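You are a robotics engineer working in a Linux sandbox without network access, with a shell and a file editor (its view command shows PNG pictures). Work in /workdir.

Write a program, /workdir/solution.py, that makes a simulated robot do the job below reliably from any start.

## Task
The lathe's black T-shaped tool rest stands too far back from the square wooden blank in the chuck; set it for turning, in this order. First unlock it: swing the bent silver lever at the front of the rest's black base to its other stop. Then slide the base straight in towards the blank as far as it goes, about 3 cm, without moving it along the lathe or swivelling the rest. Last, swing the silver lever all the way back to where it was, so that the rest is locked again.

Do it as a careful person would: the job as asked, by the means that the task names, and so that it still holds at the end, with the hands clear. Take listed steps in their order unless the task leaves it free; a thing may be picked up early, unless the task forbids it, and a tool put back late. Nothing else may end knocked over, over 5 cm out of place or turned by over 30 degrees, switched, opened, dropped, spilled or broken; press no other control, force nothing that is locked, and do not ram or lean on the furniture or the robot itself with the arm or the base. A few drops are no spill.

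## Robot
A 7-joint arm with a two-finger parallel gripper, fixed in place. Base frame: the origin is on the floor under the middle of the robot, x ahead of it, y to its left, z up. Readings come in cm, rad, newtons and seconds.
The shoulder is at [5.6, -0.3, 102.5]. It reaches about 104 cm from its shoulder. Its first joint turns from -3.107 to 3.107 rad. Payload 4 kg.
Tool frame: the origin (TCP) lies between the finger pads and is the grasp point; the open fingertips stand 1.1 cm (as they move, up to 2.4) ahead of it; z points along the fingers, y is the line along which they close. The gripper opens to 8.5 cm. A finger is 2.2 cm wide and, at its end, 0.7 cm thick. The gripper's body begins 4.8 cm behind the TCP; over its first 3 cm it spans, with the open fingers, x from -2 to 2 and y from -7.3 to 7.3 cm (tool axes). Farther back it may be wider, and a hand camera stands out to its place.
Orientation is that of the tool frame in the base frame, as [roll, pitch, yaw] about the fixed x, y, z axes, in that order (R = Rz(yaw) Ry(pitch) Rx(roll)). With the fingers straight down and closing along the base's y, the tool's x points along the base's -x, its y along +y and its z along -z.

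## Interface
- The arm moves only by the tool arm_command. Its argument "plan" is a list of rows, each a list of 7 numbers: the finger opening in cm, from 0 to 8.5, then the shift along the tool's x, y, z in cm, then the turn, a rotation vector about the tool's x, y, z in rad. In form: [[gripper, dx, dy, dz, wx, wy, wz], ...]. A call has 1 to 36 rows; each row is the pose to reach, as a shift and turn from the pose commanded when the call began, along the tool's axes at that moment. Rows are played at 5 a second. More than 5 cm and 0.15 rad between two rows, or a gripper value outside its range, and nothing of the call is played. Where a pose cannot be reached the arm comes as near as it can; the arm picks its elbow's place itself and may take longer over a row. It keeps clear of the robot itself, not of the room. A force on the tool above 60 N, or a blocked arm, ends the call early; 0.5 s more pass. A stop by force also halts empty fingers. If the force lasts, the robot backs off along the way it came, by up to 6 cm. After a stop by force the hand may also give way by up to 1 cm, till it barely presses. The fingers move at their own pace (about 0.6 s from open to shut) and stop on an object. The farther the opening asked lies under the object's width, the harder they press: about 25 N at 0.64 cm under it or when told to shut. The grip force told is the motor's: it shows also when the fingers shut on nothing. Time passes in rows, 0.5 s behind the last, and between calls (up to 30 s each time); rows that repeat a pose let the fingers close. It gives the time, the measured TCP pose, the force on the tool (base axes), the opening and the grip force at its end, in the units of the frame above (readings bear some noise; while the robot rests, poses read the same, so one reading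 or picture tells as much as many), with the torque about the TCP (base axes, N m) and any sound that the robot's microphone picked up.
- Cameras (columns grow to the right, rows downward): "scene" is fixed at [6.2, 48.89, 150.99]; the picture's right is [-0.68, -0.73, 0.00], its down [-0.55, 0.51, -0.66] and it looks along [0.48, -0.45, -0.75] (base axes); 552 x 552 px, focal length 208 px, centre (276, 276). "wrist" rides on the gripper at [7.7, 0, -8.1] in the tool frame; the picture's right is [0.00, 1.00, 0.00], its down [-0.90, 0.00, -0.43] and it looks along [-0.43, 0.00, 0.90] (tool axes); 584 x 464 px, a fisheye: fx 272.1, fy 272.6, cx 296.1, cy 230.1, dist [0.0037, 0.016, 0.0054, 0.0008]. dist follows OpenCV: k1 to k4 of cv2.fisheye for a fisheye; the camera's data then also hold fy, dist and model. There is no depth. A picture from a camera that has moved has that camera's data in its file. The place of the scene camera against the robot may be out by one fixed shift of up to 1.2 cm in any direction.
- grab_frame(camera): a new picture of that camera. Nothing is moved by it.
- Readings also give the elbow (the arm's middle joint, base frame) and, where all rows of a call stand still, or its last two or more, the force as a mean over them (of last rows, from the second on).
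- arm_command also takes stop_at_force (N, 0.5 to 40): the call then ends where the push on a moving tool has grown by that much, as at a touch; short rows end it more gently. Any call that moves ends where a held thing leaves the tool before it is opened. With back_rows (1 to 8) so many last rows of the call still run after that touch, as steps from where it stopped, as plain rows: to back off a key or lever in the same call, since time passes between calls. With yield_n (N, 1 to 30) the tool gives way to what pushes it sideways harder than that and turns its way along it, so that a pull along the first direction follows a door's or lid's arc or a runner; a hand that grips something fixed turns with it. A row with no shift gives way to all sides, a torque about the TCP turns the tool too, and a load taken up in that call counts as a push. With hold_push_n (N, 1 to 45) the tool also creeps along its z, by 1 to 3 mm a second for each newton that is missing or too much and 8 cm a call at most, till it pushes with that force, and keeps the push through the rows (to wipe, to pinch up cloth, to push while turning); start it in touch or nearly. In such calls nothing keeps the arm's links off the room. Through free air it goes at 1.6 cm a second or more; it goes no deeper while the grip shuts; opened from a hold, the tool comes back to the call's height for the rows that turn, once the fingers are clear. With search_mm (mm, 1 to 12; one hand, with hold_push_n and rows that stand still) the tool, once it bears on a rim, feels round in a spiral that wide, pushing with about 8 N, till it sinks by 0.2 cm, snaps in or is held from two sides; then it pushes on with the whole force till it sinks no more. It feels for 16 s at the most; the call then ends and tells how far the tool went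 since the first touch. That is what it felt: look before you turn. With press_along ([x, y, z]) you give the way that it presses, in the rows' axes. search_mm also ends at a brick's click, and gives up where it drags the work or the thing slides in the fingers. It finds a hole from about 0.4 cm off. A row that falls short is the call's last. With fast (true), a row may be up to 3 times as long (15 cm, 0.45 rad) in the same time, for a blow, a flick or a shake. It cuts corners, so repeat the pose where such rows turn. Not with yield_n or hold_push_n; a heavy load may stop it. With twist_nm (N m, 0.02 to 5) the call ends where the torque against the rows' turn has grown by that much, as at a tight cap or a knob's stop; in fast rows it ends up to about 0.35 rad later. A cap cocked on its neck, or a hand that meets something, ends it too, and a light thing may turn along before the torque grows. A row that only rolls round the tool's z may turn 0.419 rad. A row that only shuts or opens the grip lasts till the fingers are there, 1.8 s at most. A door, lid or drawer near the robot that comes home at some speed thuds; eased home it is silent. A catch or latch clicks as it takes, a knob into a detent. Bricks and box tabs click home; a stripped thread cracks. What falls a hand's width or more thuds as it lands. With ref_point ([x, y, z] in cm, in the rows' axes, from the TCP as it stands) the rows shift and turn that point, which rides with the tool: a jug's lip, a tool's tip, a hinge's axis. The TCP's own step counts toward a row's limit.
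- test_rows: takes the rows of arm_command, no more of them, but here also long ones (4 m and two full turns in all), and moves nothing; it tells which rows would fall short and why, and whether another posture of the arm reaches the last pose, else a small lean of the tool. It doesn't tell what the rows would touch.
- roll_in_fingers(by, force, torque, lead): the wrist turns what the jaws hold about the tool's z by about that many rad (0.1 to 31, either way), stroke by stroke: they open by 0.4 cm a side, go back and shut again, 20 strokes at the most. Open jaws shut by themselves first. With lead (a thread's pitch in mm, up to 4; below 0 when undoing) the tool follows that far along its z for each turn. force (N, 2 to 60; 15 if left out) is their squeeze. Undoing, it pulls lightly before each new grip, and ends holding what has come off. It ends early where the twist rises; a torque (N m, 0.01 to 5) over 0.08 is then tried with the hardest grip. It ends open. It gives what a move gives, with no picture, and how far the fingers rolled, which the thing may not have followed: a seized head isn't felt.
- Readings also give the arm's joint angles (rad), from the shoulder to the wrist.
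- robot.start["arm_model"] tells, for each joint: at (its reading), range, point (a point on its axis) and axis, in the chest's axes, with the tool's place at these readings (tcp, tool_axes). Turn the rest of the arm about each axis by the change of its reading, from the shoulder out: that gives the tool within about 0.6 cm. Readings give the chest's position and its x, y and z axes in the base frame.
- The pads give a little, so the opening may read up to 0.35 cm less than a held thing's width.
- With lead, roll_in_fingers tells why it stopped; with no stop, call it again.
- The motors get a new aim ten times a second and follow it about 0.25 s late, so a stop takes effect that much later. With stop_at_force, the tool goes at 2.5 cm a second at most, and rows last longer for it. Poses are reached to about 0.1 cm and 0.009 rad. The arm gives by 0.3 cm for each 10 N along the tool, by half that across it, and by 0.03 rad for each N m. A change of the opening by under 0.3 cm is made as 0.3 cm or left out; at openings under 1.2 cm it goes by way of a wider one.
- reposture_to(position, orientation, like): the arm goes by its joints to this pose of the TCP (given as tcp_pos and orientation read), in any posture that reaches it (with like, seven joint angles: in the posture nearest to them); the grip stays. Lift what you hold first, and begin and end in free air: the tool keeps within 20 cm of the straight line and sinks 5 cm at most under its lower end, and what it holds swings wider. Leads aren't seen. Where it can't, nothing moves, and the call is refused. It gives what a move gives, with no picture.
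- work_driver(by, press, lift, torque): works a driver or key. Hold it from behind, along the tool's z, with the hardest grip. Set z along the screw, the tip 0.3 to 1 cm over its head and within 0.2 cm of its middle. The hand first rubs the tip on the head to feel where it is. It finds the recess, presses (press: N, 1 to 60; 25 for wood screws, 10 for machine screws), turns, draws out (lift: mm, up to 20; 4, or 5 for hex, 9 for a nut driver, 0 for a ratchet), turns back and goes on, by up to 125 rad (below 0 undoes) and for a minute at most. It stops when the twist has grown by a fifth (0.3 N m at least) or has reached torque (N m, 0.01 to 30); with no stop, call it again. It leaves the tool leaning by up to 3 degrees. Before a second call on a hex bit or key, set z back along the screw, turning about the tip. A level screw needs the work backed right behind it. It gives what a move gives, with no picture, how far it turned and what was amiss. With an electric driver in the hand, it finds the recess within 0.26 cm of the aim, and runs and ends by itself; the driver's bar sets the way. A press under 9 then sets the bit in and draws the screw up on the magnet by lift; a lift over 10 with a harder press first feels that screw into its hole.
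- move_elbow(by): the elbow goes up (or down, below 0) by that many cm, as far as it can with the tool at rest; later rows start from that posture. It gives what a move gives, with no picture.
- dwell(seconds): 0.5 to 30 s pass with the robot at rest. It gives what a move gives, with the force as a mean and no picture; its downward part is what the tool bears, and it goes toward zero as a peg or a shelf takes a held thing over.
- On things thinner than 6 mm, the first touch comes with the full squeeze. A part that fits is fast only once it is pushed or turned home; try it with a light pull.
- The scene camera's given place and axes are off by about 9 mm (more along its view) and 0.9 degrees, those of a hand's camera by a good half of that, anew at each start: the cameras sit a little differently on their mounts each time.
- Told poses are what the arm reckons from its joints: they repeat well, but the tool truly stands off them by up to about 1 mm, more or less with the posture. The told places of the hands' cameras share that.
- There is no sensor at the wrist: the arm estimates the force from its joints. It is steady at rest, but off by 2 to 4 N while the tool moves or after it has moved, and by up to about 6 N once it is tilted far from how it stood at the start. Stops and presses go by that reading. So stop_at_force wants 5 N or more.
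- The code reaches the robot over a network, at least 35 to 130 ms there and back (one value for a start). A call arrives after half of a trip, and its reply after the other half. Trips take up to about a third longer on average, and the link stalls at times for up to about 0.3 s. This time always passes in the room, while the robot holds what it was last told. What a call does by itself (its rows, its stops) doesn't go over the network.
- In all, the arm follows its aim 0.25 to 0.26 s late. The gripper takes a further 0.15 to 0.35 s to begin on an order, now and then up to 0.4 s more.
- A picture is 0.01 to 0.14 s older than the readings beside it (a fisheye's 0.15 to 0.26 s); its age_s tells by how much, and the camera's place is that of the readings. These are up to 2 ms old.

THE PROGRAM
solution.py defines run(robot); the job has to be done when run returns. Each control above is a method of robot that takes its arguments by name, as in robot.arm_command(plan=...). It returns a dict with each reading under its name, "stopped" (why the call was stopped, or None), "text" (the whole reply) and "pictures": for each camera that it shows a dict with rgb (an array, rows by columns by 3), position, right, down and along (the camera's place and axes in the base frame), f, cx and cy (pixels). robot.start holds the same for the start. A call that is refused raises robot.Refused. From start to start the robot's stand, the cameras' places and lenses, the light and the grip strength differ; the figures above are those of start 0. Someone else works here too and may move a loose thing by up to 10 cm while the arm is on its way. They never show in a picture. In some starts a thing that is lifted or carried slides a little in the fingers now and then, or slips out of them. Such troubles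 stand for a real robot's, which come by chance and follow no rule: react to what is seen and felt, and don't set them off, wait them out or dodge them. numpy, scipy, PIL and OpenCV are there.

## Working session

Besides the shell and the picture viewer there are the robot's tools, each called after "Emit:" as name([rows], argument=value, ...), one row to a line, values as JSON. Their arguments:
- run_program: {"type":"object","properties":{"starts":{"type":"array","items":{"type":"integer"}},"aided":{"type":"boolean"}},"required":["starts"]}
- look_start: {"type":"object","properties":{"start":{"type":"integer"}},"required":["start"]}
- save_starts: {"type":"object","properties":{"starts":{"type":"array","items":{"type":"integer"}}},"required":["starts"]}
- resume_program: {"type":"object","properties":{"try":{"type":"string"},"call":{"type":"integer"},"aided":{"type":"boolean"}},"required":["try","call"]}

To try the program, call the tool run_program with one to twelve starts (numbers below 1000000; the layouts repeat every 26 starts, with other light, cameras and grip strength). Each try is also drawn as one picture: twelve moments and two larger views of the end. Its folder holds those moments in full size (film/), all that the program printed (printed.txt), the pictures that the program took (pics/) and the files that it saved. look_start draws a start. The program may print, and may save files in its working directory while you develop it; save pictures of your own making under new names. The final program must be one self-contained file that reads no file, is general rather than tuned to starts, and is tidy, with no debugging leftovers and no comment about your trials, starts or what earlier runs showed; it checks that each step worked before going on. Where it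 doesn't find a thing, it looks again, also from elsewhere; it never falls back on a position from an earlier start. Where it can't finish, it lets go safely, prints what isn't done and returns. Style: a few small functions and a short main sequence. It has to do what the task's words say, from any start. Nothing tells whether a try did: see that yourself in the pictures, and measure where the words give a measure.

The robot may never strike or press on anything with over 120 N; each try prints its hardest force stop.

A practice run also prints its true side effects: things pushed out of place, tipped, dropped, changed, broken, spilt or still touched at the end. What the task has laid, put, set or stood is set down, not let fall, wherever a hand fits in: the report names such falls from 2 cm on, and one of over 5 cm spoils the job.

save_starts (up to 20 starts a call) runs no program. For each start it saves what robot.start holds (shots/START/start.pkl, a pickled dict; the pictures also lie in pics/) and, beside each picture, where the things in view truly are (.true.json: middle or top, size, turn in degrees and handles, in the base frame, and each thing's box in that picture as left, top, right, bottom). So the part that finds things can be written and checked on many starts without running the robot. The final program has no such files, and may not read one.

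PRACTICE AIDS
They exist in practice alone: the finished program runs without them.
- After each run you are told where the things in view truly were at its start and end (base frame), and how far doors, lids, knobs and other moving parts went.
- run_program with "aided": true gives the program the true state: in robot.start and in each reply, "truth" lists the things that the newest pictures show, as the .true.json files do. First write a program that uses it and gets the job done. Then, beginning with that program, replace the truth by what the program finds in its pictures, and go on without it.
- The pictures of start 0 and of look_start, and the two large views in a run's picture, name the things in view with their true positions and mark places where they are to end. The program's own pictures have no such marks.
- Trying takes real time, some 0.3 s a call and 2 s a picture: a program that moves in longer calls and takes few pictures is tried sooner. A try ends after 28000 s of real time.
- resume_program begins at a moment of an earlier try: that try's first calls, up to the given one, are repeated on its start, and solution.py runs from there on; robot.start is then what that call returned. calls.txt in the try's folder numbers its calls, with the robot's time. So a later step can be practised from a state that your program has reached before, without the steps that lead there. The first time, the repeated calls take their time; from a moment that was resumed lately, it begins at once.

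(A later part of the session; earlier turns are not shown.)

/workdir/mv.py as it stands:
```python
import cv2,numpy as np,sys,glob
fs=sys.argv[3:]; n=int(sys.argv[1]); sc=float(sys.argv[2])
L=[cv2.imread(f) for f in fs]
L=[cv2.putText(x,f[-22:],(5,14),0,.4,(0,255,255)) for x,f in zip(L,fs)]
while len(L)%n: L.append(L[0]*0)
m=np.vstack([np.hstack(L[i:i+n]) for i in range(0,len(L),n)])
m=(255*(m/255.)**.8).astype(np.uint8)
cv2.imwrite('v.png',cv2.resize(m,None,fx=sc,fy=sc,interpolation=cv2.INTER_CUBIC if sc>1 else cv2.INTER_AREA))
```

```bash
cd /workdir; head -42 runs/008_start6/printed.txt | cut -c1-250; ls runs/008_start6/pics/*wrist.png | wc -l; python3 mv.py 3 1 $(ls runs/008_start6/pics/*wrist.png | tail -11 | head -9)
```

```text
PIVOT [58.5, -9.1, 102.5] -0.0
> 2.5 [34.37, 16.86, 125.0] F [-0.6, 1.1, -2.3] T [-0.05, -0.22, -0.17] g 8.53 q [1.0, -0.4, 0.3, 1.6, 0.2, 1.3, 3.1]    base lever=-0.0 [58.5, -9.1, 102.5] base=3.0
LOOK survey 45 [('base lever', -0.0, [58.5, -9.1, 102.5]), ('base', 3.0, None)]
> 4.5 [38.98, 0.31, 125.04] F [-1.9, 1.2, -0.6] T [-0.15, -0.26, -0.19] g 8.53 q [1.0, -0.5, 0.5, 1.6, 0.4, 1.4, 2.8]    base lever=-0.0 [58.5, -9.1, 102.5] base=3.0
LOOK survey 15 [('base lever', -0.0, [58.5, -9.1, 102.5]), ('base', 3.0, None)]
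> 18.9 [44.51, -15.05, 125.5] F [-1.6, 1.5, -1.4] T [-0.12, -0.19, -0.27] g 8.53 q [-0.3, 0.0, 0.4, 1.3, -0.4, 1.6, -1.9]    base lever=-0.0 [58.5, -9.1, 102.5] base=3.0
> 20.9 [45.47, -12.17, 110.5] F [-0.4, 0.2, 1.3] T [-0.02, -0.02, -0.1] g 8.53 q [-0.3, -0.1, 0.3, 2.0, -0.6, 0.8, -2.1]    base lever=-0.0 [58.5, -9.1, 102.5] base=3.0
LOOK near [('base lever', -0.0, [58.5, -9.1, 102.5]), ('base', 3.0, None)]
> 22.9 [48.42, -17.12, 106.48] F [-1.9, 1.5, 0.7] T [-0.06, -0.09, -0.21] g 8.53 q [-0.4, 0.2, 0.6, 2.0, -1.2, 1.2, -1.1]    base lever=-0.0 [58.5, -9.1, 102.5] base=3.0
LOOK near [('base lever', -0.0, [58.5, -9.1, 102.5]), ('base', 3.0, None)]
> 26.2 [49.5, -15.04, 107.54] F [-0.6, -0.2, -0.5] T [0.12, -0.14, -0.05] g 8.53 q [-0.4, 0.0, 0.5, 2.3, -1.5, 0.8, 0.6]    base lever=-0.0 [58.5, -9.1, 102.5] base=3.0
LOOK near [('base lever', -0.0, [58.5, -9.1, 102.5]), ('base', 3.0, None)]
> 28.4 [49.56, -16.15, 102.47] F [-0.3, 1.0, 0.1] T [0.02, -0.03, -0.1] g 8.53 q [-0.5, 0.3, 0.5, 2.3, -1.6, 1.2, 0.2]    base lever=-0.0 [58.5, -9.1, 102.5] base=3.0
LOOK near [('base lever', -0.0, [58.5, -9.1, 102.5]), ('base', 3.0, None)]
> 30.2 [52.46, -15.18, 98.79] F [0.2, 1.4, 1.3] T [-0.14, 0.08, -0.16] g 2.96 q [-0.6, 0.6, 0.4, 2.3, -1.7, 1.4, 0.3]    base lever=-0.0 [58.5, -9.1, 102.5] base=3.0
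> 32.8 [56.09, -13.83, 97.54] F [-0.7, 0.6, 0.6] T [-0.07, -0.02, -0.12] g 2.96 q [-0.6, 0.6, 0.4, 2.2, -1.8, 1.4, 0.3]    base lever=-0.0 [58.5, -9.1, 102.5] base=3.0
> 34.4 [56.05, -13.93, 97.61] F [-2.7, -0.7, 2.5] T [0.1, 0.13, -0.42] g 0.96 q [-0.6, 0.6, 0.4, 2.2, -1.8, 1.4, 0.3]    base lever=1.7 [58.5, -9.1, 102.5] base=3.0
LOOK grip [('base lever', 1.7, [58.5, -9.1, 102.5]), ('base', 3.0, None)]
> 40.4 [56.08, -15.57, 104.01] F [-0.2, 1.0, -0.3] T [0.48, -0.11, -0.56] g 1.04 q [-0.1, 0.2, 0.5, 2.4, -2.3, 0.7, 1.2] stopped in row 27: the force on the tool changed by as much as was asked; the commanded pose now lies on the row's line, as far a
   swung 61.1
LOOK swung [('base lever', 60.0, [58.5, -9.0, 102.5]), ('base', 3.0, None)]
> 41.9 [56.01, -15.65, 104.05] F [0.0, -0.6, -1.7] T [-0.05, -0.14, 0.05] g 2.52 q [-0.1, 0.2, 0.5, 2.4, -2.3, 0.7, 1.2]    base lever=60.0 [58.5, -9.0, 102.5] base=3.0
> 43.1 [51.62, -15.25, 106.39] F [1.5, 0.2, -0.4] T [0.07, 0.08, -0.12] g 2.52 q [-0.1, 0.0, 0.5, 2.4, -2.2, 0.6, 1.1]    base lever=60.0 [58.5, -9.0, 102.5] base=3.0
> 44.7 [49.51, -15.21, 109.46] F [-1.5, -0.1, -0.1] T [0.09, -0.16, -0.03] g 8.48 q [-0.2, 0.0, 0.6, 2.2, -1.4, 0.8, 0.5]    base lever=60.0 [58.5, -9.0, 102.5] base=3.0
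LOOK open [('base lever', 60.0, [58.5, -9.0, 102.5]), ('base', 3.0, None)]
> 46.6 [49.44, -13.0, 102.52] F [1.2, 0.9, 2.3] T [-0.12, 0.41, -0.14] g 8.48 q [-0.3, 0.2, 0.6, 2.5, -1.9, 1.0, 0.5]    base lever=60.0 [58.5, -9.0, 102.5] base=3.0
LOOK open [('base lever', 60.0, [58.5, -9.0, 102.5]), ('base', 3.0, None)]
> 48.4 [52.75, -9.11, 106.26] F [-0.8, 0.3, -1.2] T [0.04, -0.17, -0.14] g 0.0 q [0.0, 0.0, 0.5, 2.4, -2.3, 0.5, 1.0]    base lever=60.0 [58.5, -9.0, 102.5] base=3.0
> 50.8 [56.64, -9.05, 106.14] F [-1.6, -1.2, 0.6] T [0.12, 0.0, 0.11] g 0.0 q [0.1, 0.1, 0.5, 2.3, -2.3, 0.6, 1.0]    base lever=60.0 [58.5, -9.0, 102.5] base=3.0
> 52.4 [57.25, -9.15, 106.12] F [-2.6, 0.3, 0.6] T [0.03, 0.14, -0.15] g 0.0 q [0.1, 0.1, 0.5, 2.3, -2.3, 0.5, 0.9]    base lever=60.0 [58.5, -9.0, 102.5] base=2.99
   tip [-0.41158434 -0.05       -0.0695772 ]
> 54.0 [57.83, -9.16, 106.1] F [-5.5, 1.4, -1.0] T [-0.19, -0.01, -0.27] g 0.0 q [0.1, 0.1, 0.5, 2.3, -2.3, 0.5, 0.9]    base lever=59.9 [59.1, -9.0, 102.5] base=2.39
   tip [ 0.16841566 -0.06       -0.0895772 ]
> 55.8 [58.67, -9.14, 106.12] F [-6.0, -0.1, -1.9] T [-0.09, 0.0, -0.1] g 0.0 q [0.1, 0.2, 0.5, 2.3, -2.3, 0.5, 0.9]    base lever=59.9 [59.9, -8.9, 102.5] base=1.56
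   tip [ 1.00841566 -0.04       -0.0695772 ]
> 57.5 [59.67, -9.13, 106.18] F [-5.2, -0.9, -3.3] T [0.01, -0.04, -0.01] g 0.0 q [0.1, 0.2, 0.5, 2.3, -2.3, 0.5, 0.9]    base lever=59.8 [60.9, -8.9, 102.5] base=0.55
   tip [ 2.00841566 -0.03       -0.0095772 ]
> 61.1 [61.43, -9.1, 106.23] F [-11.6, -0.9, -0.3] T [0.0, 0.07, 0.05] g 0.0 q [0.1, 0.2, 0.5, 2.2, -2.3, 0.5, 0.9]    base lever=59.7 [62.7, -8.9, 102.5] base=-1.2
   tip [ 3.76841566e+00 -1.33226763e-16  4.04228006e-02]
LOOK pushed [('base lever', 59.7, [62.7, -8.9, 102.5]), ('base', -1.2, None)]
> 62.6 [54.07, -8.96, 106.33] F [-0.5, 0.9, -1.8] T [0.03, -0.15, -0.06] g 0.0 q [0.1, 0.1, 0.5, 2.4, -2.3, 0.6, 1.0]    base lever=59.7 [62.7, -8.9, 102.5] base=-1.2
> 64.4 [52.53, -13.15, 102.45] F [0.2, 0.3, 0.1] T [0.03, 0.01, -0.09] g 8.53 q [-0.2, 0.2, 0.6, 2.4, -2.0, 1.0, 0.5]    base lever=59.7 [62.7, -8.9, 102.5] base=-1.2
18
```

View /workdir/v.png

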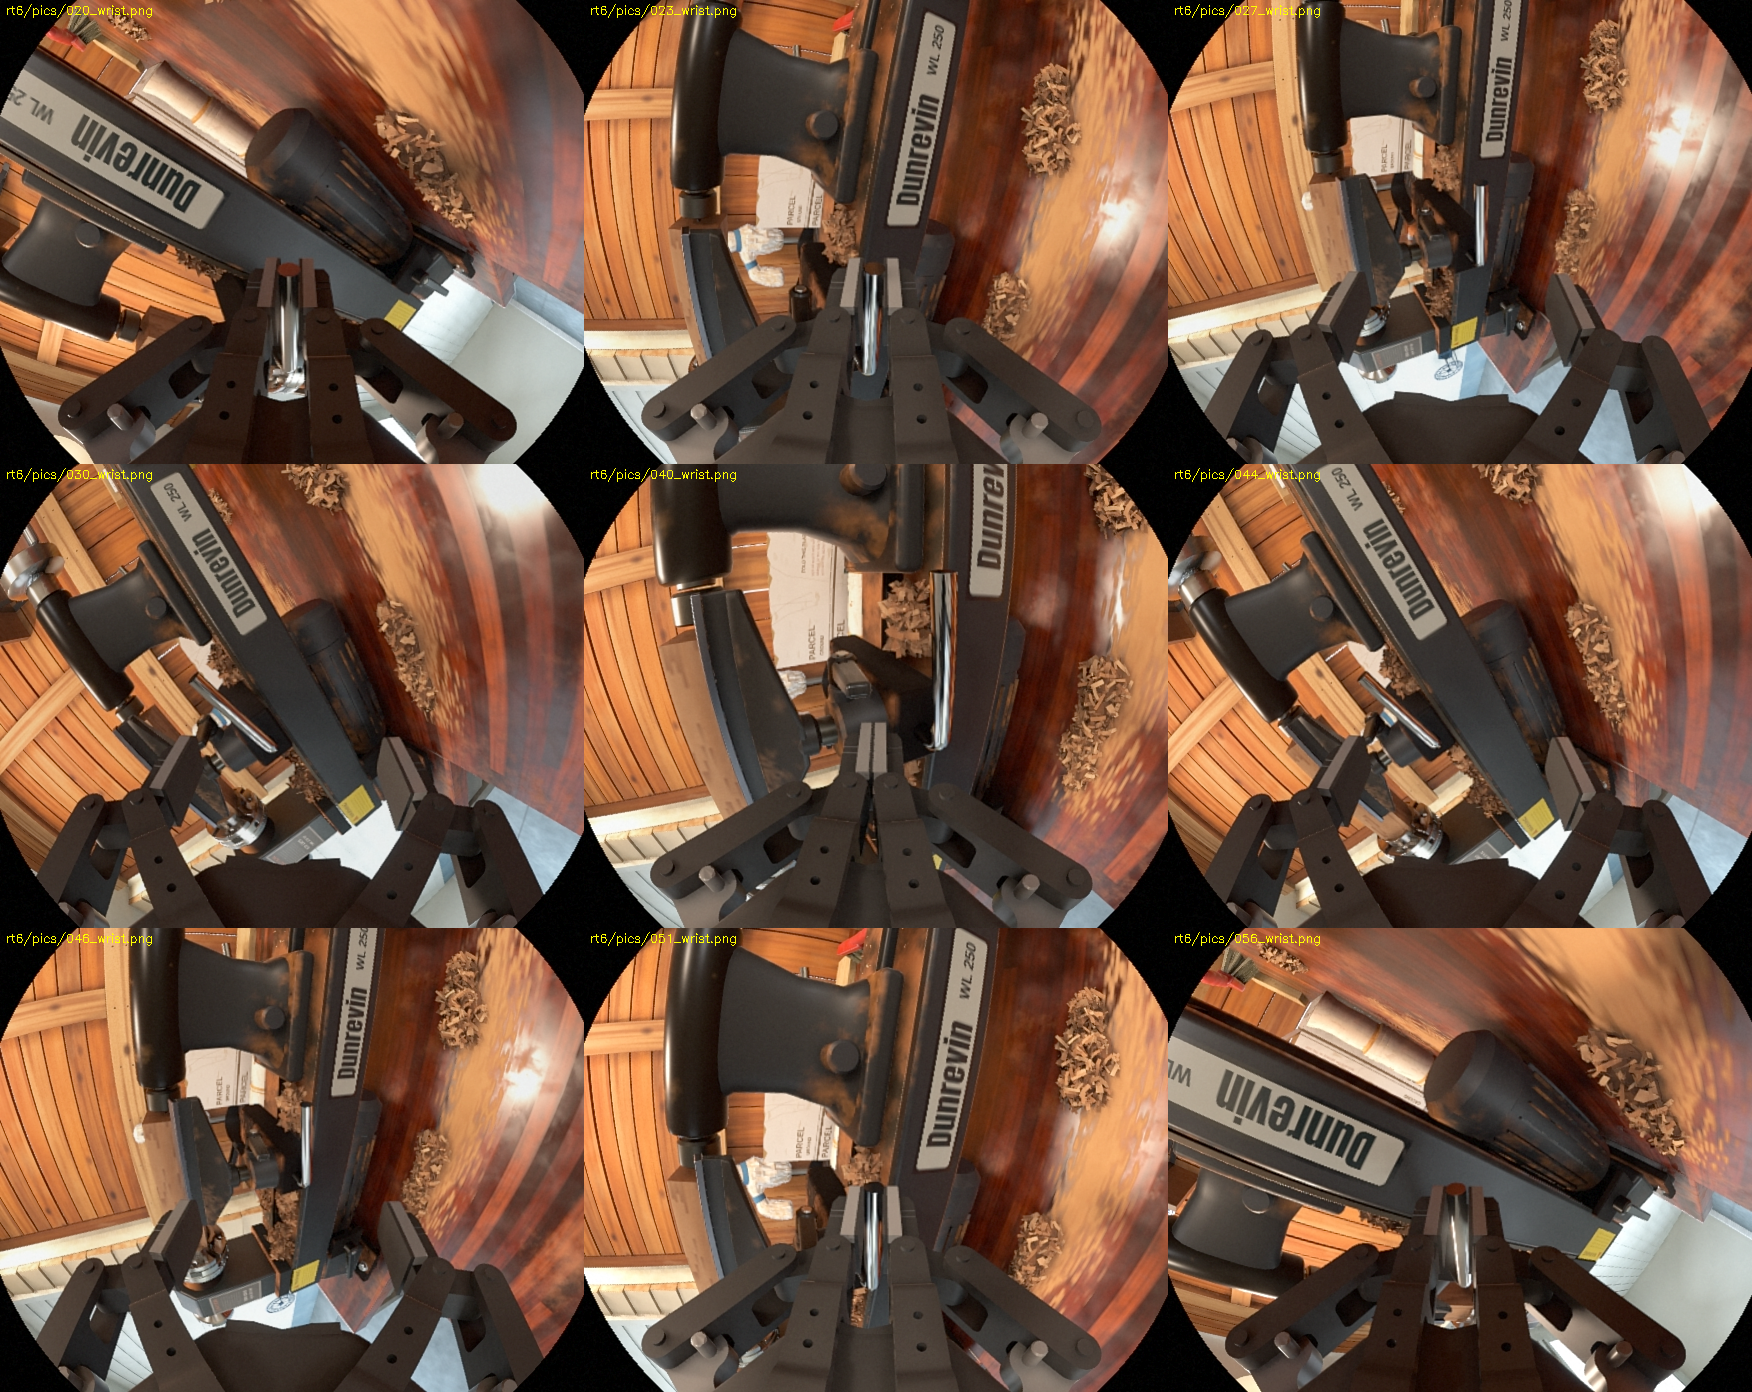

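```bash
cd /workdir && ls && cat head.py see.py
```

```text
calib.npy
calib.py
crop.py
devlib.py
e1.py
e2.py
e3.py
e4.py
geo.py
head.py
kin.py
kin2.py
kin3.py
m_scene.png
m_wrist.png
mont.py
mv.py
pics
runs
see.py
shots
solution.py
start0
t1.py
t2.py
tab.py
tri.py
v.png
"""Set a lathe's tool rest for turning: unlock its base, slide it in, lock it again.

Lengths are in cm.  The lathe's frame has its origin in the middle of the yellow label on the
bed's front, x pointing in towards the blank, y along the bed to the headstock and z up.
A `model` holds the lathe's place (x, y, z, yaw), the wrist camera's error on its mount
(shift, turn) and how far bright things bloom in its pictures.
A `lever` holds the x of the lever's handle, the y of its axis and its angle from straight down.
"""
import cv2
import numpy as np
from scipy.ndimage import gaussian_filter1d, map_coordinates
from scipy.optimize import least_squares
from scipy.spatial.transform import Rotation

# The lathe's shape.  Marks on the bed's front: picture channel, middle (y, z), half size (y, z).
YELLOW, WHITE = 0, 1
MARKS = [(YELLOW, (0.0, 0.0), (3.19, 2.21)), (WHITE, (-37.05, -0.96), (8.14, 1.42))]
AXIS_Z = 4.19               # height of the lever's axis
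LEVER_RAKE = 0.11           # the lever leans out from the base by this much for each cm
SWING = np.radians(60)      # from one stop of the lever to the other
COLLAR = (2.9, 2.6)         # front of the base's collar: behind the handle, above the axis
TRAVEL = 3.0

# The hand.
GRIP_RADIUS = 6.8           # near the lever's end, clear of the small lever on the post
TILT = np.radians(27)
SHUT_TIP = 2.4              # the shut fingertips ahead of the TCP
MOUNT_SPREAD = np.array([0.4, 0.4, 0.4, 0.008, 0.008, 0.008, 0.5])


class Trouble(Exception):
    """A step could not be done."""


# ---------------------------------------------------------------- seeing

def prepare(picture):
    """Add the camera's axes and the yellow and white channels to a wrist picture."""
    rgb = picture["rgb"].astype(np.float32)
    axes = np.column_stack([picture[name] for name in ("right", "down", "along")])
    return dict(picture, axes=axes, channels=(rgb[..., :2].min(2) - rgb[..., 2], rgb.min(2)))


def to_base(model, points):
    return Rotation.from_euler("z", model[3]).apply(np.reshape(points, (-1, 3))).reshape(
        np.shape(points)) + model[:3]


def project(view, points, mount):
    """Pixels of base-frame points in a fisheye view."""
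    seen = ((points - view["position"]) @ view["axes"] - mount[:3])
    seen = seen @ Rotation.from_rotvec(mount[3:6]).as_matrix()
    off_axis = np.hypot(seen[..., 0], seen[..., 1]) + 1e-9
    angle = np.arctan2(off_axis, seen[..., 2])
    scale = angle * np.polyval([*view["dist"][::-1], 1], angle ** 2) / off_axis
    return seen[..., :2] * scale[..., None] * (view["f"], view["fy"]) + (view["cx"], view["cy"])


def locate(view, model, points):
    """Pixels of lathe-frame points."""
    return project(view, to_base(model, points), model[4:])


def sample(image, pixels):
    return map_coordinates(image, [pixels[..., 1], pixels[..., 0]], order=1, cval=np.nan)


def outline(mark):
    """Points round a mark's edge, with the outward normal at each."""
    _, middle, half = mark
    count = 2 + int(half[0] / 2)
    spots = [(y, side, 0, side) for y in np.linspace(-1, 1, 2 * count + 1)[1::2] for side in (-1, 1)]
    spots = np.array(spots + [(side, z, side, 0) for z in (-1 / 3, 1 / 3) for side in (-1, 1)])
    return np.insert(middle + spots[:, :2] * half, 0, 0, 1), np.insert(spots[:, 2:], 0, 0, 1)


def find_edges(view, model, reach):
    """The marks' edges near their expected place: model points, pixels and pixel normals."""
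    steps, spread = np.linspace(-reach, reach, 41), np.linspace(-0.5, 0.5, 7)
    found = []
    for mark in MARKS:
        for point, normal in zip(*outline(mark)):
            along = np.cross((1, 0, 0), normal)
            patch = point + steps[:, None, None] * normal + spread[:, None] * along
            profile = sample(view["channels"][mark[0]], locate(view, model, patch)).mean(1)
            fall = -gaussian_filter1d(profile, 1.4 / reach, order=1, mode="nearest")
            k = int(np.argmax(fall))
            if np.isnan(fall).any() or k in (0, 40) or profile[:k].max() - profile[k:].min() < 20:
                continue
            before, top, after = fall[k - 1:k + 2]
            edge = point + normal * reach / 20 * (k - 20 + (before - after) / (before - 2 * top + after) / 2)
            here, ahead, outside = locate(view, model, edge + 0.1 * np.array([0 * along, along, normal]))
            across = np.array([ahead[1] - here[1], here[0] - ahead[0]])
            across *= np.sign(across @ (outside - here)) / np.linalg.norm(across)
            found.append([*point, *here, *across])
    return np.reshape(found, (-1, 7))


def fit_model(views, model):
    """Fit the lathe's place and the camera's mount to the marks; also the share of edges that fit."""
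    def misses(guess):
        return np.concatenate([((locate(view, guess, e[:, :3]) - e[:, 3:5]) * e[:, 5:]).sum(1) + guess[10]
                               for view, e in zip(views, edges)])

    for reach in (1.0, 0.7, 0.4):
        edges = [find_edges(view, model, reach) for view in views]
        if sum(map(len, edges)) < 12:
            return model, 0.0
        model = least_squares(lambda guess: np.r_[misses(guess), 0.5 * guess[4:] / MOUNT_SPREAD],
                              model, loss="soft_l1", f_scale=0.5, x_scale="jac").x
    expected = len(views) * sum(len(outline(mark)[0]) for mark in MARKS)
    return model, np.sum(np.abs(misses(model)) < 0.8) / expected


def yellow_rays(view):
    """Directions to the largest yellow patches of a view."""
    yellow = cv2.GaussianBlur(view["channels"][YELLOW], (0, 0), 1.5)
    rgb = cv2.GaussianBlur(view["rgb"].astype(np.float32), (0, 0), 1.5)
    mask = (yellow > 25) & (yellow > 0.3 * rgb.max(2)) & (rgb[..., 1] > 0.78 * rgb[..., 0])
    _, _, stats, middles = cv2.connectedComponentsWithStats(mask.astype(np.uint8))
    lens = np.array([[view["f"], 0, view["cx"]], [0, view["fy"], view["cy"]], [0, 0, 1.0]])
    for k in 1 + np.argsort(-stats[1:, cv2.CC_STAT_AREA])[:5]:
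        flat = cv2.fisheye.undistortPoints(middles[k].reshape(1, 1, 2), lens, np.array(view["dist"]))
        ray = view["axes"] @ np.append(flat, 1)
        yield ray / np.linalg.norm(ray)


def guess_model(view, ray):
    """The distance and yaw at which the marks stand out most, with the label on this ray."""
    places = view["position"] + np.geomspace(15, 110, 160)[:, None] * ray
    yaws = np.arctan2(ray[1], ray[0]) + np.radians(np.arange(-75, 75, 0.75))
    channels = [cv2.morphologyEx(c, cv2.MORPH_CLOSE, np.ones((3, 3))) for c in view["channels"]]
    score = np.ones((len(yaws), len(places)))
    for mark in MARKS:
        points, normals = outline(mark)
        rims = np.array([points - 0.5 * normals, points + 0.5 * normals])
        rims = np.array([to_base((0, 0, 0, yaw), rims) for yaw in yaws])
        values = sample(channels[mark[0]], project(view, rims[:, None] + places[:, None, None], np.zeros(6)))
        contrast = np.nan_to_num(values[:, :, 0] - values[:, :, 1])
        score *= np.clip(contrast, -40, 40).mean(2).clip(0)
    i, j = np.unravel_index(score.argmax(), score.shape)
    return np.r_[places[j], yaws[i], np.zeros(7)]


def spot_lathe(view):
    """The model of the lathe if this view shows both its marks, else None."""
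    for ray in yellow_rays(view):
        model, share = fit_model([view], guess_model(view, ray))
        if share > 0.75:
            return model
    return None


def lever_score(views, model, xs, ys, angle):
    """How well a bright rod shows in the views, for each x and y of a lever at this angle."""
    outward, across = lever_axes(angle)
    radii = np.linspace(1, 7.8, 12)[:, None]
    rod = radii * outward + (GRIP_RADIUS - radii) * (LEVER_RAKE, 0, 0)
    lines = rod + np.array([-0.85, -0.15, 0.15, 0.85])[:, None, None] * across
    hubs = np.stack(np.meshgrid(xs, ys, AXIS_Z, indexing="ij"), -1)
    score = 0
    for view in views:
        white = sample(view["channels"][WHITE], locate(view, model, hubs[..., None, :] + lines))
        white = np.log(white + 15)
        ridge = white[:, :, 1:3].mean(2) - white[:, :, [0, 3]].max(2)
        score = score + np.tanh(2 * np.nan_to_num(ridge)).mean(2) / len(views)
    return score


def spot_lever(views, model):
    """Search the bed's front for the silver lever, coarsely and then finely; also its score."""
    best, spans, counts = np.array([-6.5, -22.0, 1.2]), np.array([4.0, 17.0, 0.7]), (17, 115, 29)
    for _ in range(3):
        grid = [b + np.linspace(-s, s, n) for b, s, n in zip(best, spans, counts)]
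        score = np.stack([lever_score(views, model, *grid[:2], angle) for angle in grid[2]], -1)
        best = np.array([g[k] for g, k in zip(grid, np.unravel_index(score.argmax(), score.shape))])
        spans, counts = 3 * spans / (np.array(counts) - 1), (11, 11, 11)
    return best, score.max()


def lever_axes(angle):
    """Directions out along the lever and across it, the way it swings to unlock."""
    sin, cos = np.sin(angle), np.cos(angle)
    return np.array([0, -sin, -cos]), np.array([0, -cos, sin])
```

```bash
cd /workdir && cat e4.py && cat t1.py && cat mv.py && ls runs runs/008_start6 && cat runs/008_start6/printed.txt && cat runs/008_start6/calls.txt
```

```text
def say(r):
    ex=[l for l in r['text'].split('\n') if not l.startswith(('t:','tcp_pos','orientation','ft_','grip_w','grasp_f','joint angles','elbow','chest','joints allow','mean force'))]
    s=''
    for t in r.get('truth',[]):
        if t['name'] in('tool rest base lever','tool rest base'): s+=f" {t['name'][10:]}={t['now']}"
        if t['name']=='tool rest base lever': s+=f" {t['pivot']}"
    print('>',r['t'],r['tcp_pos'],'F',r['ft_force'],'T',r['ft_torque'],'g',r['grip_width'],'q',np.round(r['joint angles'],1).tolist(),r['stopped'] or '',ex or '',s)

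class Arm:
    def __init__(s,robot): s.robot,s.now=robot,robot.start
    @property
    def pose(s): return np.array(s.now['tcp_pos']),Rotation.from_euler('xyz',s.now['orientation'])
    def follow(s,poses,grip,**kw):
        p0,R0=s.pose
        s.now=s.robot.arm_command(plan=[[grip,*map(float,R0.inv().apply(p-p0)),*map(float,(R0.inv()*R).as_rotvec())] for p,R in poses],**kw); say(s.now)
    def line(s,p,R,step=3.):
        p0,R0=s.pose; w=(R0.inv()*R).as_rotvec()
        n=int(np.ceil(max(np.linalg.norm(p-p0)/step,np.linalg.norm(w)/.12,.1)))
        return [(p0+(p-p0)*k,R0*Rotation.from_rotvec(w*k)) for k in np.r_[np.arange(1,n+1)/n,1]]
    def go(s,p,R,grip,step=3.,**kw): s.follow(s.line(p,R,step),grip,**kw)
    def look(s,tag):
        r=s.robot.grab_frame(camera='wrist')
        print('LOOK',tag,[(t['name'][10:],t['now'],t.get('pivot')) for t in r['truth'] if t['name'] in('tool rest base lever','tool rest base')])
def aim(yaw,pitch,roll=0): return Rotation.from_euler('ZYZ',[yaw,90+pitch,roll],degrees=True)
def run(robot):
    a=Arm(robot)
    L=[t for t in robot.start['truth'] if t['name']=='tool rest base lever'][0]
    P=np.array(L['pivot']); Y=np.arctan2(-L['axis'][1],-L['axis'][0]); print('PIVOT',P.tolist(),np.degrees(Y))
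    W=Rotation.from_euler('z',Y); u=W.apply([1,0,0])
    def at(off,R): return P+W.apply(off),W*R
    S=np.array([6.,0,0]); d=a.pose[0]-S; b0=np.arctan2(d[1],d[0]); d=P-S; b1=np.arctan2(d[1],d[0])
    for k in (0,1,-1,2):
        b=b0-np.sign(b0)*k*np.radians(30)
        a.go(S+[33*np.cos(b),33*np.sin(b),125],aim(np.degrees(b)+5,56),8.5)
        a.look(f'survey {np.degrees(b-b1)+5:.0f}')
        if abs(np.degrees(b-b1)+5)<25: break
    p,R=at((-14,-6,23),aim(15,65,-20)); b=np.arctan2(*(p-S)[1::-1])
    a.now=robot.reposture_to(position=p.tolist(),orientation=R.as_euler('xyz').tolist(),like=[float(b),.2,0,1.2,-.5,1.5,-1.8]); say(a.now)
    for yaw,pitch,roll,off in[(10,52,0,(-13,-3,8)),(25,38,0,(-10,-8,4)),(8,30,-90,(-9,-6,5)),(15,25,-45,(-9,-7,0))]:
        a.go(*at(off,aim(yaw,pitch,roll)),8.5); a.look('near')
    def hand(A,back,x=0):
        o,t=lever_axes(np.radians(A)); z=np.cos(TILT)*np.array([1,0,0])-np.sin(TILT)*t
        return at(np.array([x-1.55,0,0])+GRIP_RADIUS*o-(1+back)*z,Rotation.from_matrix(np.column_stack([o,np.cross(z,o),z])))
    def swing(steps,**kw):
        p,R=a.pose; T=[Rotation.from_rotvec(-u*np.radians(x)) for x in steps]
        a.follow([(P+t.apply(p-P),t*R) for t in T],0,**kw)
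        print('   swung',np.degrees((a.pose[1]*R.inv()).as_rotvec()@-u).round(1))
    a.go(*hand(40,4),3); a.go(*hand(40,0),3,.5,stop_at_force=10); a.go(*a.pose,0); a.look('grip')
    swing(np.r_[np.arange(4,53,4),np.arange(53,69)],stop_at_force=12); a.look('swung')
    a.go(*a.pose,2.5); a.go(*hand(100,5),2.5)
    for yaw,pitch,roll,off in[(8,30,-90,(-9,-6,7)),(5,25,-60,(-9,-4,0))]:
        a.go(*at(off,aim(yaw,pitch,roll)),8.5); a.look('open')
    R=aim(0,27,-90); z=R.apply([0,0,1]); c=np.array([1.3,0,2.6])-2.4*z
    a.go(*at(c-[5,0,0],R),0)
    a.go(*at(c-[1,0,0],R),0,1,stop_at_force=10)
    for x in(-.3,.3,1,2): a.go(*at(c+[x,0,0],R),0,.2,stop_at_force=25); print('   tip',W.inv().apply(a.pose[0]-P)-c)
    a.go(*at(c+[4,0,0],R),0,.15,stop_at_force=12); print('   tip',W.inv().apply(a.pose[0]-P)-c); a.look('pushed')
    a.go(*at(c-[4,0,0],R),0)
    for yaw,pitch,roll,off in[(5,25,-60,(-6,-4,0)),(8,30,-90,(-6,-6,7))]:
        a.go(*at(off,aim(yaw,pitch,roll)),8.5); a.look('in')
    a.go(*hand(100,4,3),2.5); a.go(*hand(100,0,3),2.5,.5,stop_at_force=10); a.go(*a.pose,0); a.look('grip')
    p,R=a.pose; a.go(p+.1*u,R,0)
    swing(-np.r_[np.arange(4,53,4),np.arange(53,69)],stop_at_force=12); a.look('swung')
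    a.go(*a.pose,3); a.go(*hand(40,5,3),3)
    for yaw,pitch,roll,off in[(15,25,-45,(-6,-7,0)),(8,52,0,(-12,-2,9))]:
        a.go(*at(off,aim(yaw,pitch,roll)),8.5); a.look('done')
exec(open('head.py').read()+open('see.py').read())
import glob,re,sys,time
from geo import load
np.set_printoptions(precision=2,suppress=True,linewidth=170)
def truepose(d):
    m=re.search(r'PIVOT \[(.*)\] (\S+)',open(d+'/printed.txt').read())
    p=np.array([*map(float,m[1].split(',')),np.radians(float(m[2]))]); p[:3]=to_base(p,[6.25,22.13,-4.185]); return p
def err(m,p): return np.r_[Rotation.from_euler('z',-p[3]).apply(to_base(m,[-6.25,-22.13,4.185])-to_base(p,[-6.25,-22.13,4.185])),np.degrees(m[3]-p[3])]
if __name__=='__main__':
  for d in sum([sorted(glob.glob(p)) for p in sys.argv[1:]],[]):
    p=truepose(d); V=[prepare(load(f)) for f in sorted(glob.glob(d+'/pics/*wrist.png'))[1:]]; print(d); m0=None
    for v in V[:-2]:
        t=time.time(); sh=[]
        for ray in yellow_rays(v):
            m,s=fit_model([v],guess_model(v,ray)); sh.append(round(s,2))
            if s>.75: print('   found',err(m,p)); m0=m if m0 is None else m0
        print('  ',sh,round(time.time()-t,1))
    t=time.time(); m,s=fit_model(V[-4:],m0); print('  fit',err(m,p),s,m[4:],round(time.time()-t,1))
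    for sub in(V[-4:],V[-4:-2],V[-3:]):
        t=time.time(); l,s=spot_lever(sub,m); print('  lever',l-[-7.85,-22.13,0],np.degrees(l[2]).round(1),round(s,2),round(time.time()-t,1))
import cv2,numpy as np,sys,glob
fs=sys.argv[3:]; n=int(sys.argv[1]); sc=float(sys.argv[2])
L=[cv2.imread(f) for f in fs]
L=[cv2.putText(x,f[-22:],(5,14),0,.4,(0,255,255)) for x,f in zip(L,fs)]
while len(L)%n: L.append(L[0]*0)
m=np.vstack([np.hstack(L[i:i+n]) for i in range(0,len(L),n)])
m=(255*(m/255.)**.8).astype(np.uint8)
cv2.imwrite('v.png',cv2.resize(m,None,fx=sc,fy=sc,interpolation=cv2.INTER_CUBIC if sc>1 else cv2.INTER_AREA))
runs:
002_start1
004_start1
005_start0
006_start0
006_start11
006_start14
006_start7
007_start6
008_start6

runs/008_start6:
calls.txt
film
film.png
pics
printed.txt
solution.py
PIVOT [58.5, -9.1, 102.5] -0.0
> 2.5 [34.37, 16.86, 125.0] F [-0.6, 1.1, -2.3] T [-0.05, -0.22, -0.17] g 8.53 q [1.0, -0.4, 0.3, 1.6, 0.2, 1.3, 3.1]    base lever=-0.0 [58.5, -9.1, 102.5] base=3.0
LOOK survey 45 [('base lever', -0.0, [58.5, -9.1, 102.5]), ('base', 3.0, None)]
> 4.5 [38.98, 0.31, 125.04] F [-1.9, 1.2, -0.6] T [-0.15, -0.26, -0.19] g 8.53 q [1.0, -0.5, 0.5, 1.6, 0.4, 1.4, 2.8]    base lever=-0.0 [58.5, -9.1, 102.5] base=3.0
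LOOK survey 15 [('base lever', -0.0, [58.5, -9.1, 102.5]), ('base', 3.0, None)]
> 18.9 [44.51, -15.05, 125.5] F [-1.6, 1.5, -1.4] T [-0.12, -0.19, -0.27] g 8.53 q [-0.3, 0.0, 0.4, 1.3, -0.4, 1.6, -1.9]    base lever=-0.0 [58.5, -9.1, 102.5] base=3.0
> 20.9 [45.47, -12.17, 110.5] F [-0.4, 0.2, 1.3] T [-0.02, -0.02, -0.1] g 8.53 q [-0.3, -0.1, 0.3, 2.0, -0.6, 0.8, -2.1]    base lever=-0.0 [58.5, -9.1, 102.5] base=3.0
LOOK near [('base lever', -0.0, [58.5, -9.1, 102.5]), ('base', 3.0, None)]
> 22.9 [48.42, -17.12, 106.48] F [-1.9, 1.5, 0.7] T [-0.06, -0.09, -0.21] g 8.53 q [-0.4, 0.2, 0.6, 2.0, -1.2, 1.2, -1.1]    base lever=-0.0 [58.5, -9.1, 102.5] base=3.0
LOOK near [('base lever', -0.0, [58.5, -9.1, 102.5]), ('base', 3.0, None)]
> 26.2 [49.5, -15.04, 107.54] F [-0.6, -0.2, -0.5] T [0.12, -0.14, -0.05] g 8.53 q [-0.4, 0.0, 0.5, 2.3, -1.5, 0.8, 0.6]    base lever=-0.0 [58.5, -9.1, 102.5] base=3.0
LOOK near [('base lever', -0.0, [58.5, -9.1, 102.5]), ('base', 3.0, None)]
> 28.4 [49.56, -16.15, 102.47] F [-0.3, 1.0, 0.1] T [0.02, -0.03, -0.1] g 8.53 q [-0.5, 0.3, 0.5, 2.3, -1.6, 1.2, 0.2]    base lever=-0.0 [58.5, -9.1, 102.5] base=3.0
LOOK near [('base lever', -0.0, [58.5, -9.1, 102.5]), ('base', 3.0, None)]
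> 30.2 [52.46, -15.18, 98.79] F [0.2, 1.4, 1.3] T [-0.14, 0.08, -0.16] g 2.96 q [-0.6, 0.6, 0.4, 2.3, -1.7, 1.4, 0.3]    base lever=-0.0 [58.5, -9.1, 102.5] base=3.0
> 32.8 [56.09, -13.83, 97.54] F [-0.7, 0.6, 0.6] T [-0.07, -0.02, -0.12] g 2.96 q [-0.6, 0.6, 0.4, 2.2, -1.8, 1.4, 0.3]    base lever=-0.0 [58.5, -9.1, 102.5] base=3.0
> 34.4 [56.05, -13.93, 97.61] F [-2.7, -0.7, 2.5] T [0.1, 0.13, -0.42] g 0.96 q [-0.6, 0.6, 0.4, 2.2, -1.8, 1.4, 0.3]    base lever=1.7 [58.5, -9.1, 102.5] base=3.0
LOOK grip [('base lever', 1.7, [58.5, -9.1, 102.5]), ('base', 3.0, None)]
> 40.4 [56.08, -15.57, 104.01] F [-0.2, 1.0, -0.3] T [0.48, -0.11, -0.56] g 1.04 q [-0.1, 0.2, 0.5, 2.4, -2.3, 0.7, 1.2] stopped in row 27: the force on the tool changed by as much as was asked; the commanded pose now lies on the row's line, as far along as the tool got ["stopped in row 27: the force on the tool changed by as much as was asked; the commanded pose now lies on the row's line, as far along as the tool got"]  base lever=60.0 [58.5, -9.0, 102.5] base=3.0
   swung 61.1
LOOK swung [('base lever', 60.0, [58.5, -9.0, 102.5]), ('base', 3.0, None)]
> 41.9 [56.01, -15.65, 104.05] F [0.0, -0.6, -1.7] T [-0.05, -0.14, 0.05] g 2.52 q [-0.1, 0.2, 0.5, 2.4, -2.3, 0.7, 1.2]    base lever=60.0 [58.5, -9.0, 102.5] base=3.0
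> 43.1 [51.62, -15.25, 106.39] F [1.5, 0.2, -0.4] T [0.07, 0.08, -0.12] g 2.52 q [-0.1, 0.0, 0.5, 2.4, -2.2, 0.6, 1.1]    base lever=60.0 [58.5, -9.0, 102.5] base=3.0
> 44.7 [49.51, -15.21, 109.46] F [-1.5, -0.1, -0.1] T [0.09, -0.16, -0.03] g 8.48 q [-0.2, 0.0, 0.6, 2.2, -1.4, 0.8, 0.5]    base lever=60.0 [58.5, -9.0, 102.5] base=3.0
LOOK open [('base lever', 60.0, [58.5, -9.0, 102.5]), ('base', 3.0, None)]
> 46.6 [49.44, -13.0, 102.52] F [1.2, 0.9, 2.3] T [-0.12, 0.41, -0.14] g 8.48 q [-0.3, 0.2, 0.6, 2.5, -1.9, 1.0, 0.5]    base lever=60.0 [58.5, -9.0, 102.5] base=3.0
LOOK open [('base lever', 60.0, [58.5, -9.0, 102.5]), ('base', 3.0, None)]
> 48.4 [52.75, -9.11, 106.26] F [-0.8, 0.3, -1.2] T [0.04, -0.17, -0.14] g 0.0 q [0.0, 0.0, 0.5, 2.4, -2.3, 0.5, 1.0]    base lever=60.0 [58.5, -9.0, 102.5] base=3.0
> 50.8 [56.64, -9.05, 106.14] F [-1.6, -1.2, 0.6] T [0.12, 0.0, 0.11] g 0.0 q [0.1, 0.1, 0.5, 2.3, -2.3, 0.6, 1.0]    base lever=60.0 [58.5, -9.0, 102.5] base=3.0
> 52.4 [57.25, -9.15, 106.12] F [-2.6, 0.3, 0.6] T [0.03, 0.14, -0.15] g 0.0 q [0.1, 0.1, 0.5, 2.3, -2.3, 0.5, 0.9]    base lever=60.0 [58.5, -9.0, 102.5] base=2.99
   tip [-0.41158434 -0.05       -0.0695772 ]
> 54.0 [57.83, -9.16, 106.1] F [-5.5, 1.4, -1.0] T [-0.19, -0.01, -0.27] g 0.0 q [0.1, 0.1, 0.5, 2.3, -2.3, 0.5, 0.9]    base lever=59.9 [59.1, -9.0, 102.5] base=2.39
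   tip [ 0.16841566 -0.06       -0.0895772 ]
> 55.8 [58.67, -9.14, 106.12] F [-6.0, -0.1, -1.9] T [-0.09, 0.0, -0.1] g 0.0 q [0.1, 0.2, 0.5, 2.3, -2.3, 0.5, 0.9]    base lever=59.9 [59.9, -8.9, 102.5] base=1.56
   tip [ 1.00841566 -0.04       -0.0695772 ]
> 57.5 [59.67, -9.13, 106.18] F [-5.2, -0.9, -3.3] T [0.01, -0.04, -0.01] g 0.0 q [0.1, 0.2, 0.5, 2.3, -2.3, 0.5, 0.9]    base lever=59.8 [60.9, -8.9, 102.5] base=0.55
   tip [ 2.00841566 -0.03       -0.0095772 ]
> 61.1 [61.43, -9.1, 106.23] F [-11.6, -0.9, -0.3] T [0.0, 0.07, 0.05] g 0.0 q [0.1, 0.2, 0.5, 2.2, -2.3, 0.5, 0.9]    base lever=59.7 [62.7, -8.9, 102.5] base=-1.2
   tip [ 3.76841566e+00 -1.33226763e-16  4.04228006e-02]
LOOK pushed [('base lever', 59.7, [62.7, -8.9, 102.5]), ('base', -1.2, None)]
> 62.6 [54.07, -8.96, 106.33] F [-0.5, 0.9, -1.8] T [0.03, -0.15, -0.06] g 0.0 q [0.1, 0.1, 0.5, 2.4, -2.3, 0.6, 1.0]    base lever=59.7 [62.7, -8.9, 102.5] base=-1.2
> 64.4 [52.53, -13.15, 102.45] F [0.2, 0.3, 0.1] T [0.03, 0.01, -0.09] g 8.53 q [-0.2, 0.2, 0.6, 2.4, -2.0, 1.0, 0.5]    base lever=59.7 [62.7, -8.9, 102.5] base=-1.2
LOOK in [('base lever', 59.7, [62.7, -8.9, 102.5]), ('base', -1.2, None)]
> 66.4 [52.5, -15.09, 109.59] F [0.1, -0.2, -2.1] T [0.14, -0.26, -0.09] g 8.53 q [-0.2, 0.1, 0.6, 2.2, -1.5, 0.8, 0.5]    base lever=59.7 [62.7, -8.9, 102.5] base=-1.2
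LOOK in [('base lever', 59.7, [62.7, -8.9, 102.5]), ('base', -1.2, None)]
> 68.1 [55.44, -15.34, 105.87] F [-0.1, -1.1, -1.5] T [0.14, -0.06, 0.07] g 2.52 q [-0.0, 0.1, 0.6, 2.3, -2.2, 0.6, 1.1]    base lever=59.7 [62.7, -8.9, 102.5] base=-1.2
> 70.6 [59.11, -15.73, 104.16] F [-0.7, -0.8, -0.6] T [0.1, -0.16, 0.05] g 2.52 q [0.0, 0.3, 0.6, 2.3, -2.3, 0.7, 1.1]    base lever=59.7 [62.7, -8.9, 102.5] base=-1.2
> 72.2 [59.24, -15.66, 104.51] F [1.5, 2.3, 4.4] T [0.55, -0.26, -0.54] g 1.0 q [0.0, 0.3, 0.6, 2.3, -2.3, 0.7, 1.1]    base lever=59.7 [62.7, -8.9, 102.5] base=-1.19
LOOK grip [('base lever', 59.7, [62.7, -8.9, 102.5]), ('base', -1.19, None)]
> 73.3 [59.23, -15.66, 104.53] F [-0.6, 2.8, 5.1] T [0.56, -0.26, -0.58] g 1.0 q [0.0, 0.3, 0.6, 2.3, -2.3, 0.7, 1.1]    base lever=59.8 [62.7, -8.9, 102.5] base=-1.18
> 79.7 [59.24, -14.1, 97.54] F [3.7, -4.5, 9.9] T [-0.73, -0.49, -0.05] g 1.08 q [-0.5, 0.7, 0.3, 2.2, -1.9, 1.4, 0.2]    base lever=-0.0 [62.7, -8.9, 102.5] base=-1.17
   swung -65.3
LOOK swung [('base lever', -0.0, [62.7, -8.9, 102.5]), ('base', -1.17, None)]
> 81.6 [59.24, -14.11, 97.53] F [0.8, -1.2, 1.2] T [0.11, 0.17, 0.21] g 2.96 q [-0.5, 0.7, 0.3, 2.2, -1.9, 1.4, 0.2]    base lever=-0.0 [62.7, -8.9, 102.5] base=-1.17
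> 82.8 [54.43, -15.19, 98.32] F [0.5, -0.5, -1.9] T [0.05, -0.2, 0.14] g 2.96 q [-0.6, 0.6, 0.4, 2.2, -1.8, 1.4, 0.2]    base lever=-0.0 [62.7, -8.9, 102.5] base=-1.17
> 84.5 [52.58, -16.08, 102.52] F [-0.9, 0.9, -1.7] T [0.15, -0.44, -0.14] g 8.48 q [-0.5, 0.4, 0.5, 2.3, -1.7, 1.2, 0.1]    base lever=-0.0 [62.7, -8.9, 102.5] base=-1.17
LOOK done [('base lever', -0.0, [62.7, -8.9, 102.5]), ('base', -1.17, None)]
> 87.8 [46.43, -11.08, 111.55] F [-1.9, -0.6, -1.4] T [0.18, -0.18, -0.09] g 8.48 q [-0.6, -0.1, 0.0, 2.0, -0.6, 0.8, -2.2]    base lever=-0.0 [62.7, -8.9, 102.5] base=-1.17
LOOK done [('base lever', -0.0, [62.7, -8.9, 102.5]), ('base', -1.17, None)]
1 2.5 s arm_command
2 2.5 s grab_frame
3 4.5 s arm_command
4 4.6 s grab_frame
5 18.9 s reposture_to
6 20.9 s arm_command
7 21.1 s grab_frame
8 22.9 s arm_command
9 23.0 s grab_frame
10 26.2 s arm_command
11 26.3 s grab_frame
12 28.4 s arm_command
13 28.5 s grab_frame
14 30.2 s arm_command
15 32.8 s arm_command
16 34.4 s arm_command
17 34.5 s grab_frame
18 40.4 s arm_command
19 40.5 s grab_frame
20 41.9 s arm_command
21 43.1 s arm_command
22 44.7 s arm_command
23 44.8 s grab_frame
24 46.6 s arm_command
25 46.6 s grab_frame
26 48.4 s arm_command
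27 50.8 s arm_command
28 52.4 s arm_command
29 54.0 s arm_command
30 55.8 s arm_command
31 57.5 s arm_command
32 61.1 s arm_command
33 61.2 s grab_frame
34 62.6 s arm_command
35 64.4 s arm_command
36 64.5 s grab_frame
37 66.4 s arm_command
38 66.5 s grab_frame
39 68.1 s arm_command
40 70.6 s arm_command
41 72.2 s arm_command
42 72.3 s grab_frame
43 73.3 s arm_command
44 79.7 s arm_command
45 79.8 s grab_frame
46 81.6 s arm_command
47 82.8 s arm_command
48 84.5 s arm_command
49 84.6 s grab_frame
50 87.8 s arm_command
51 87.9 s grab_frame
```

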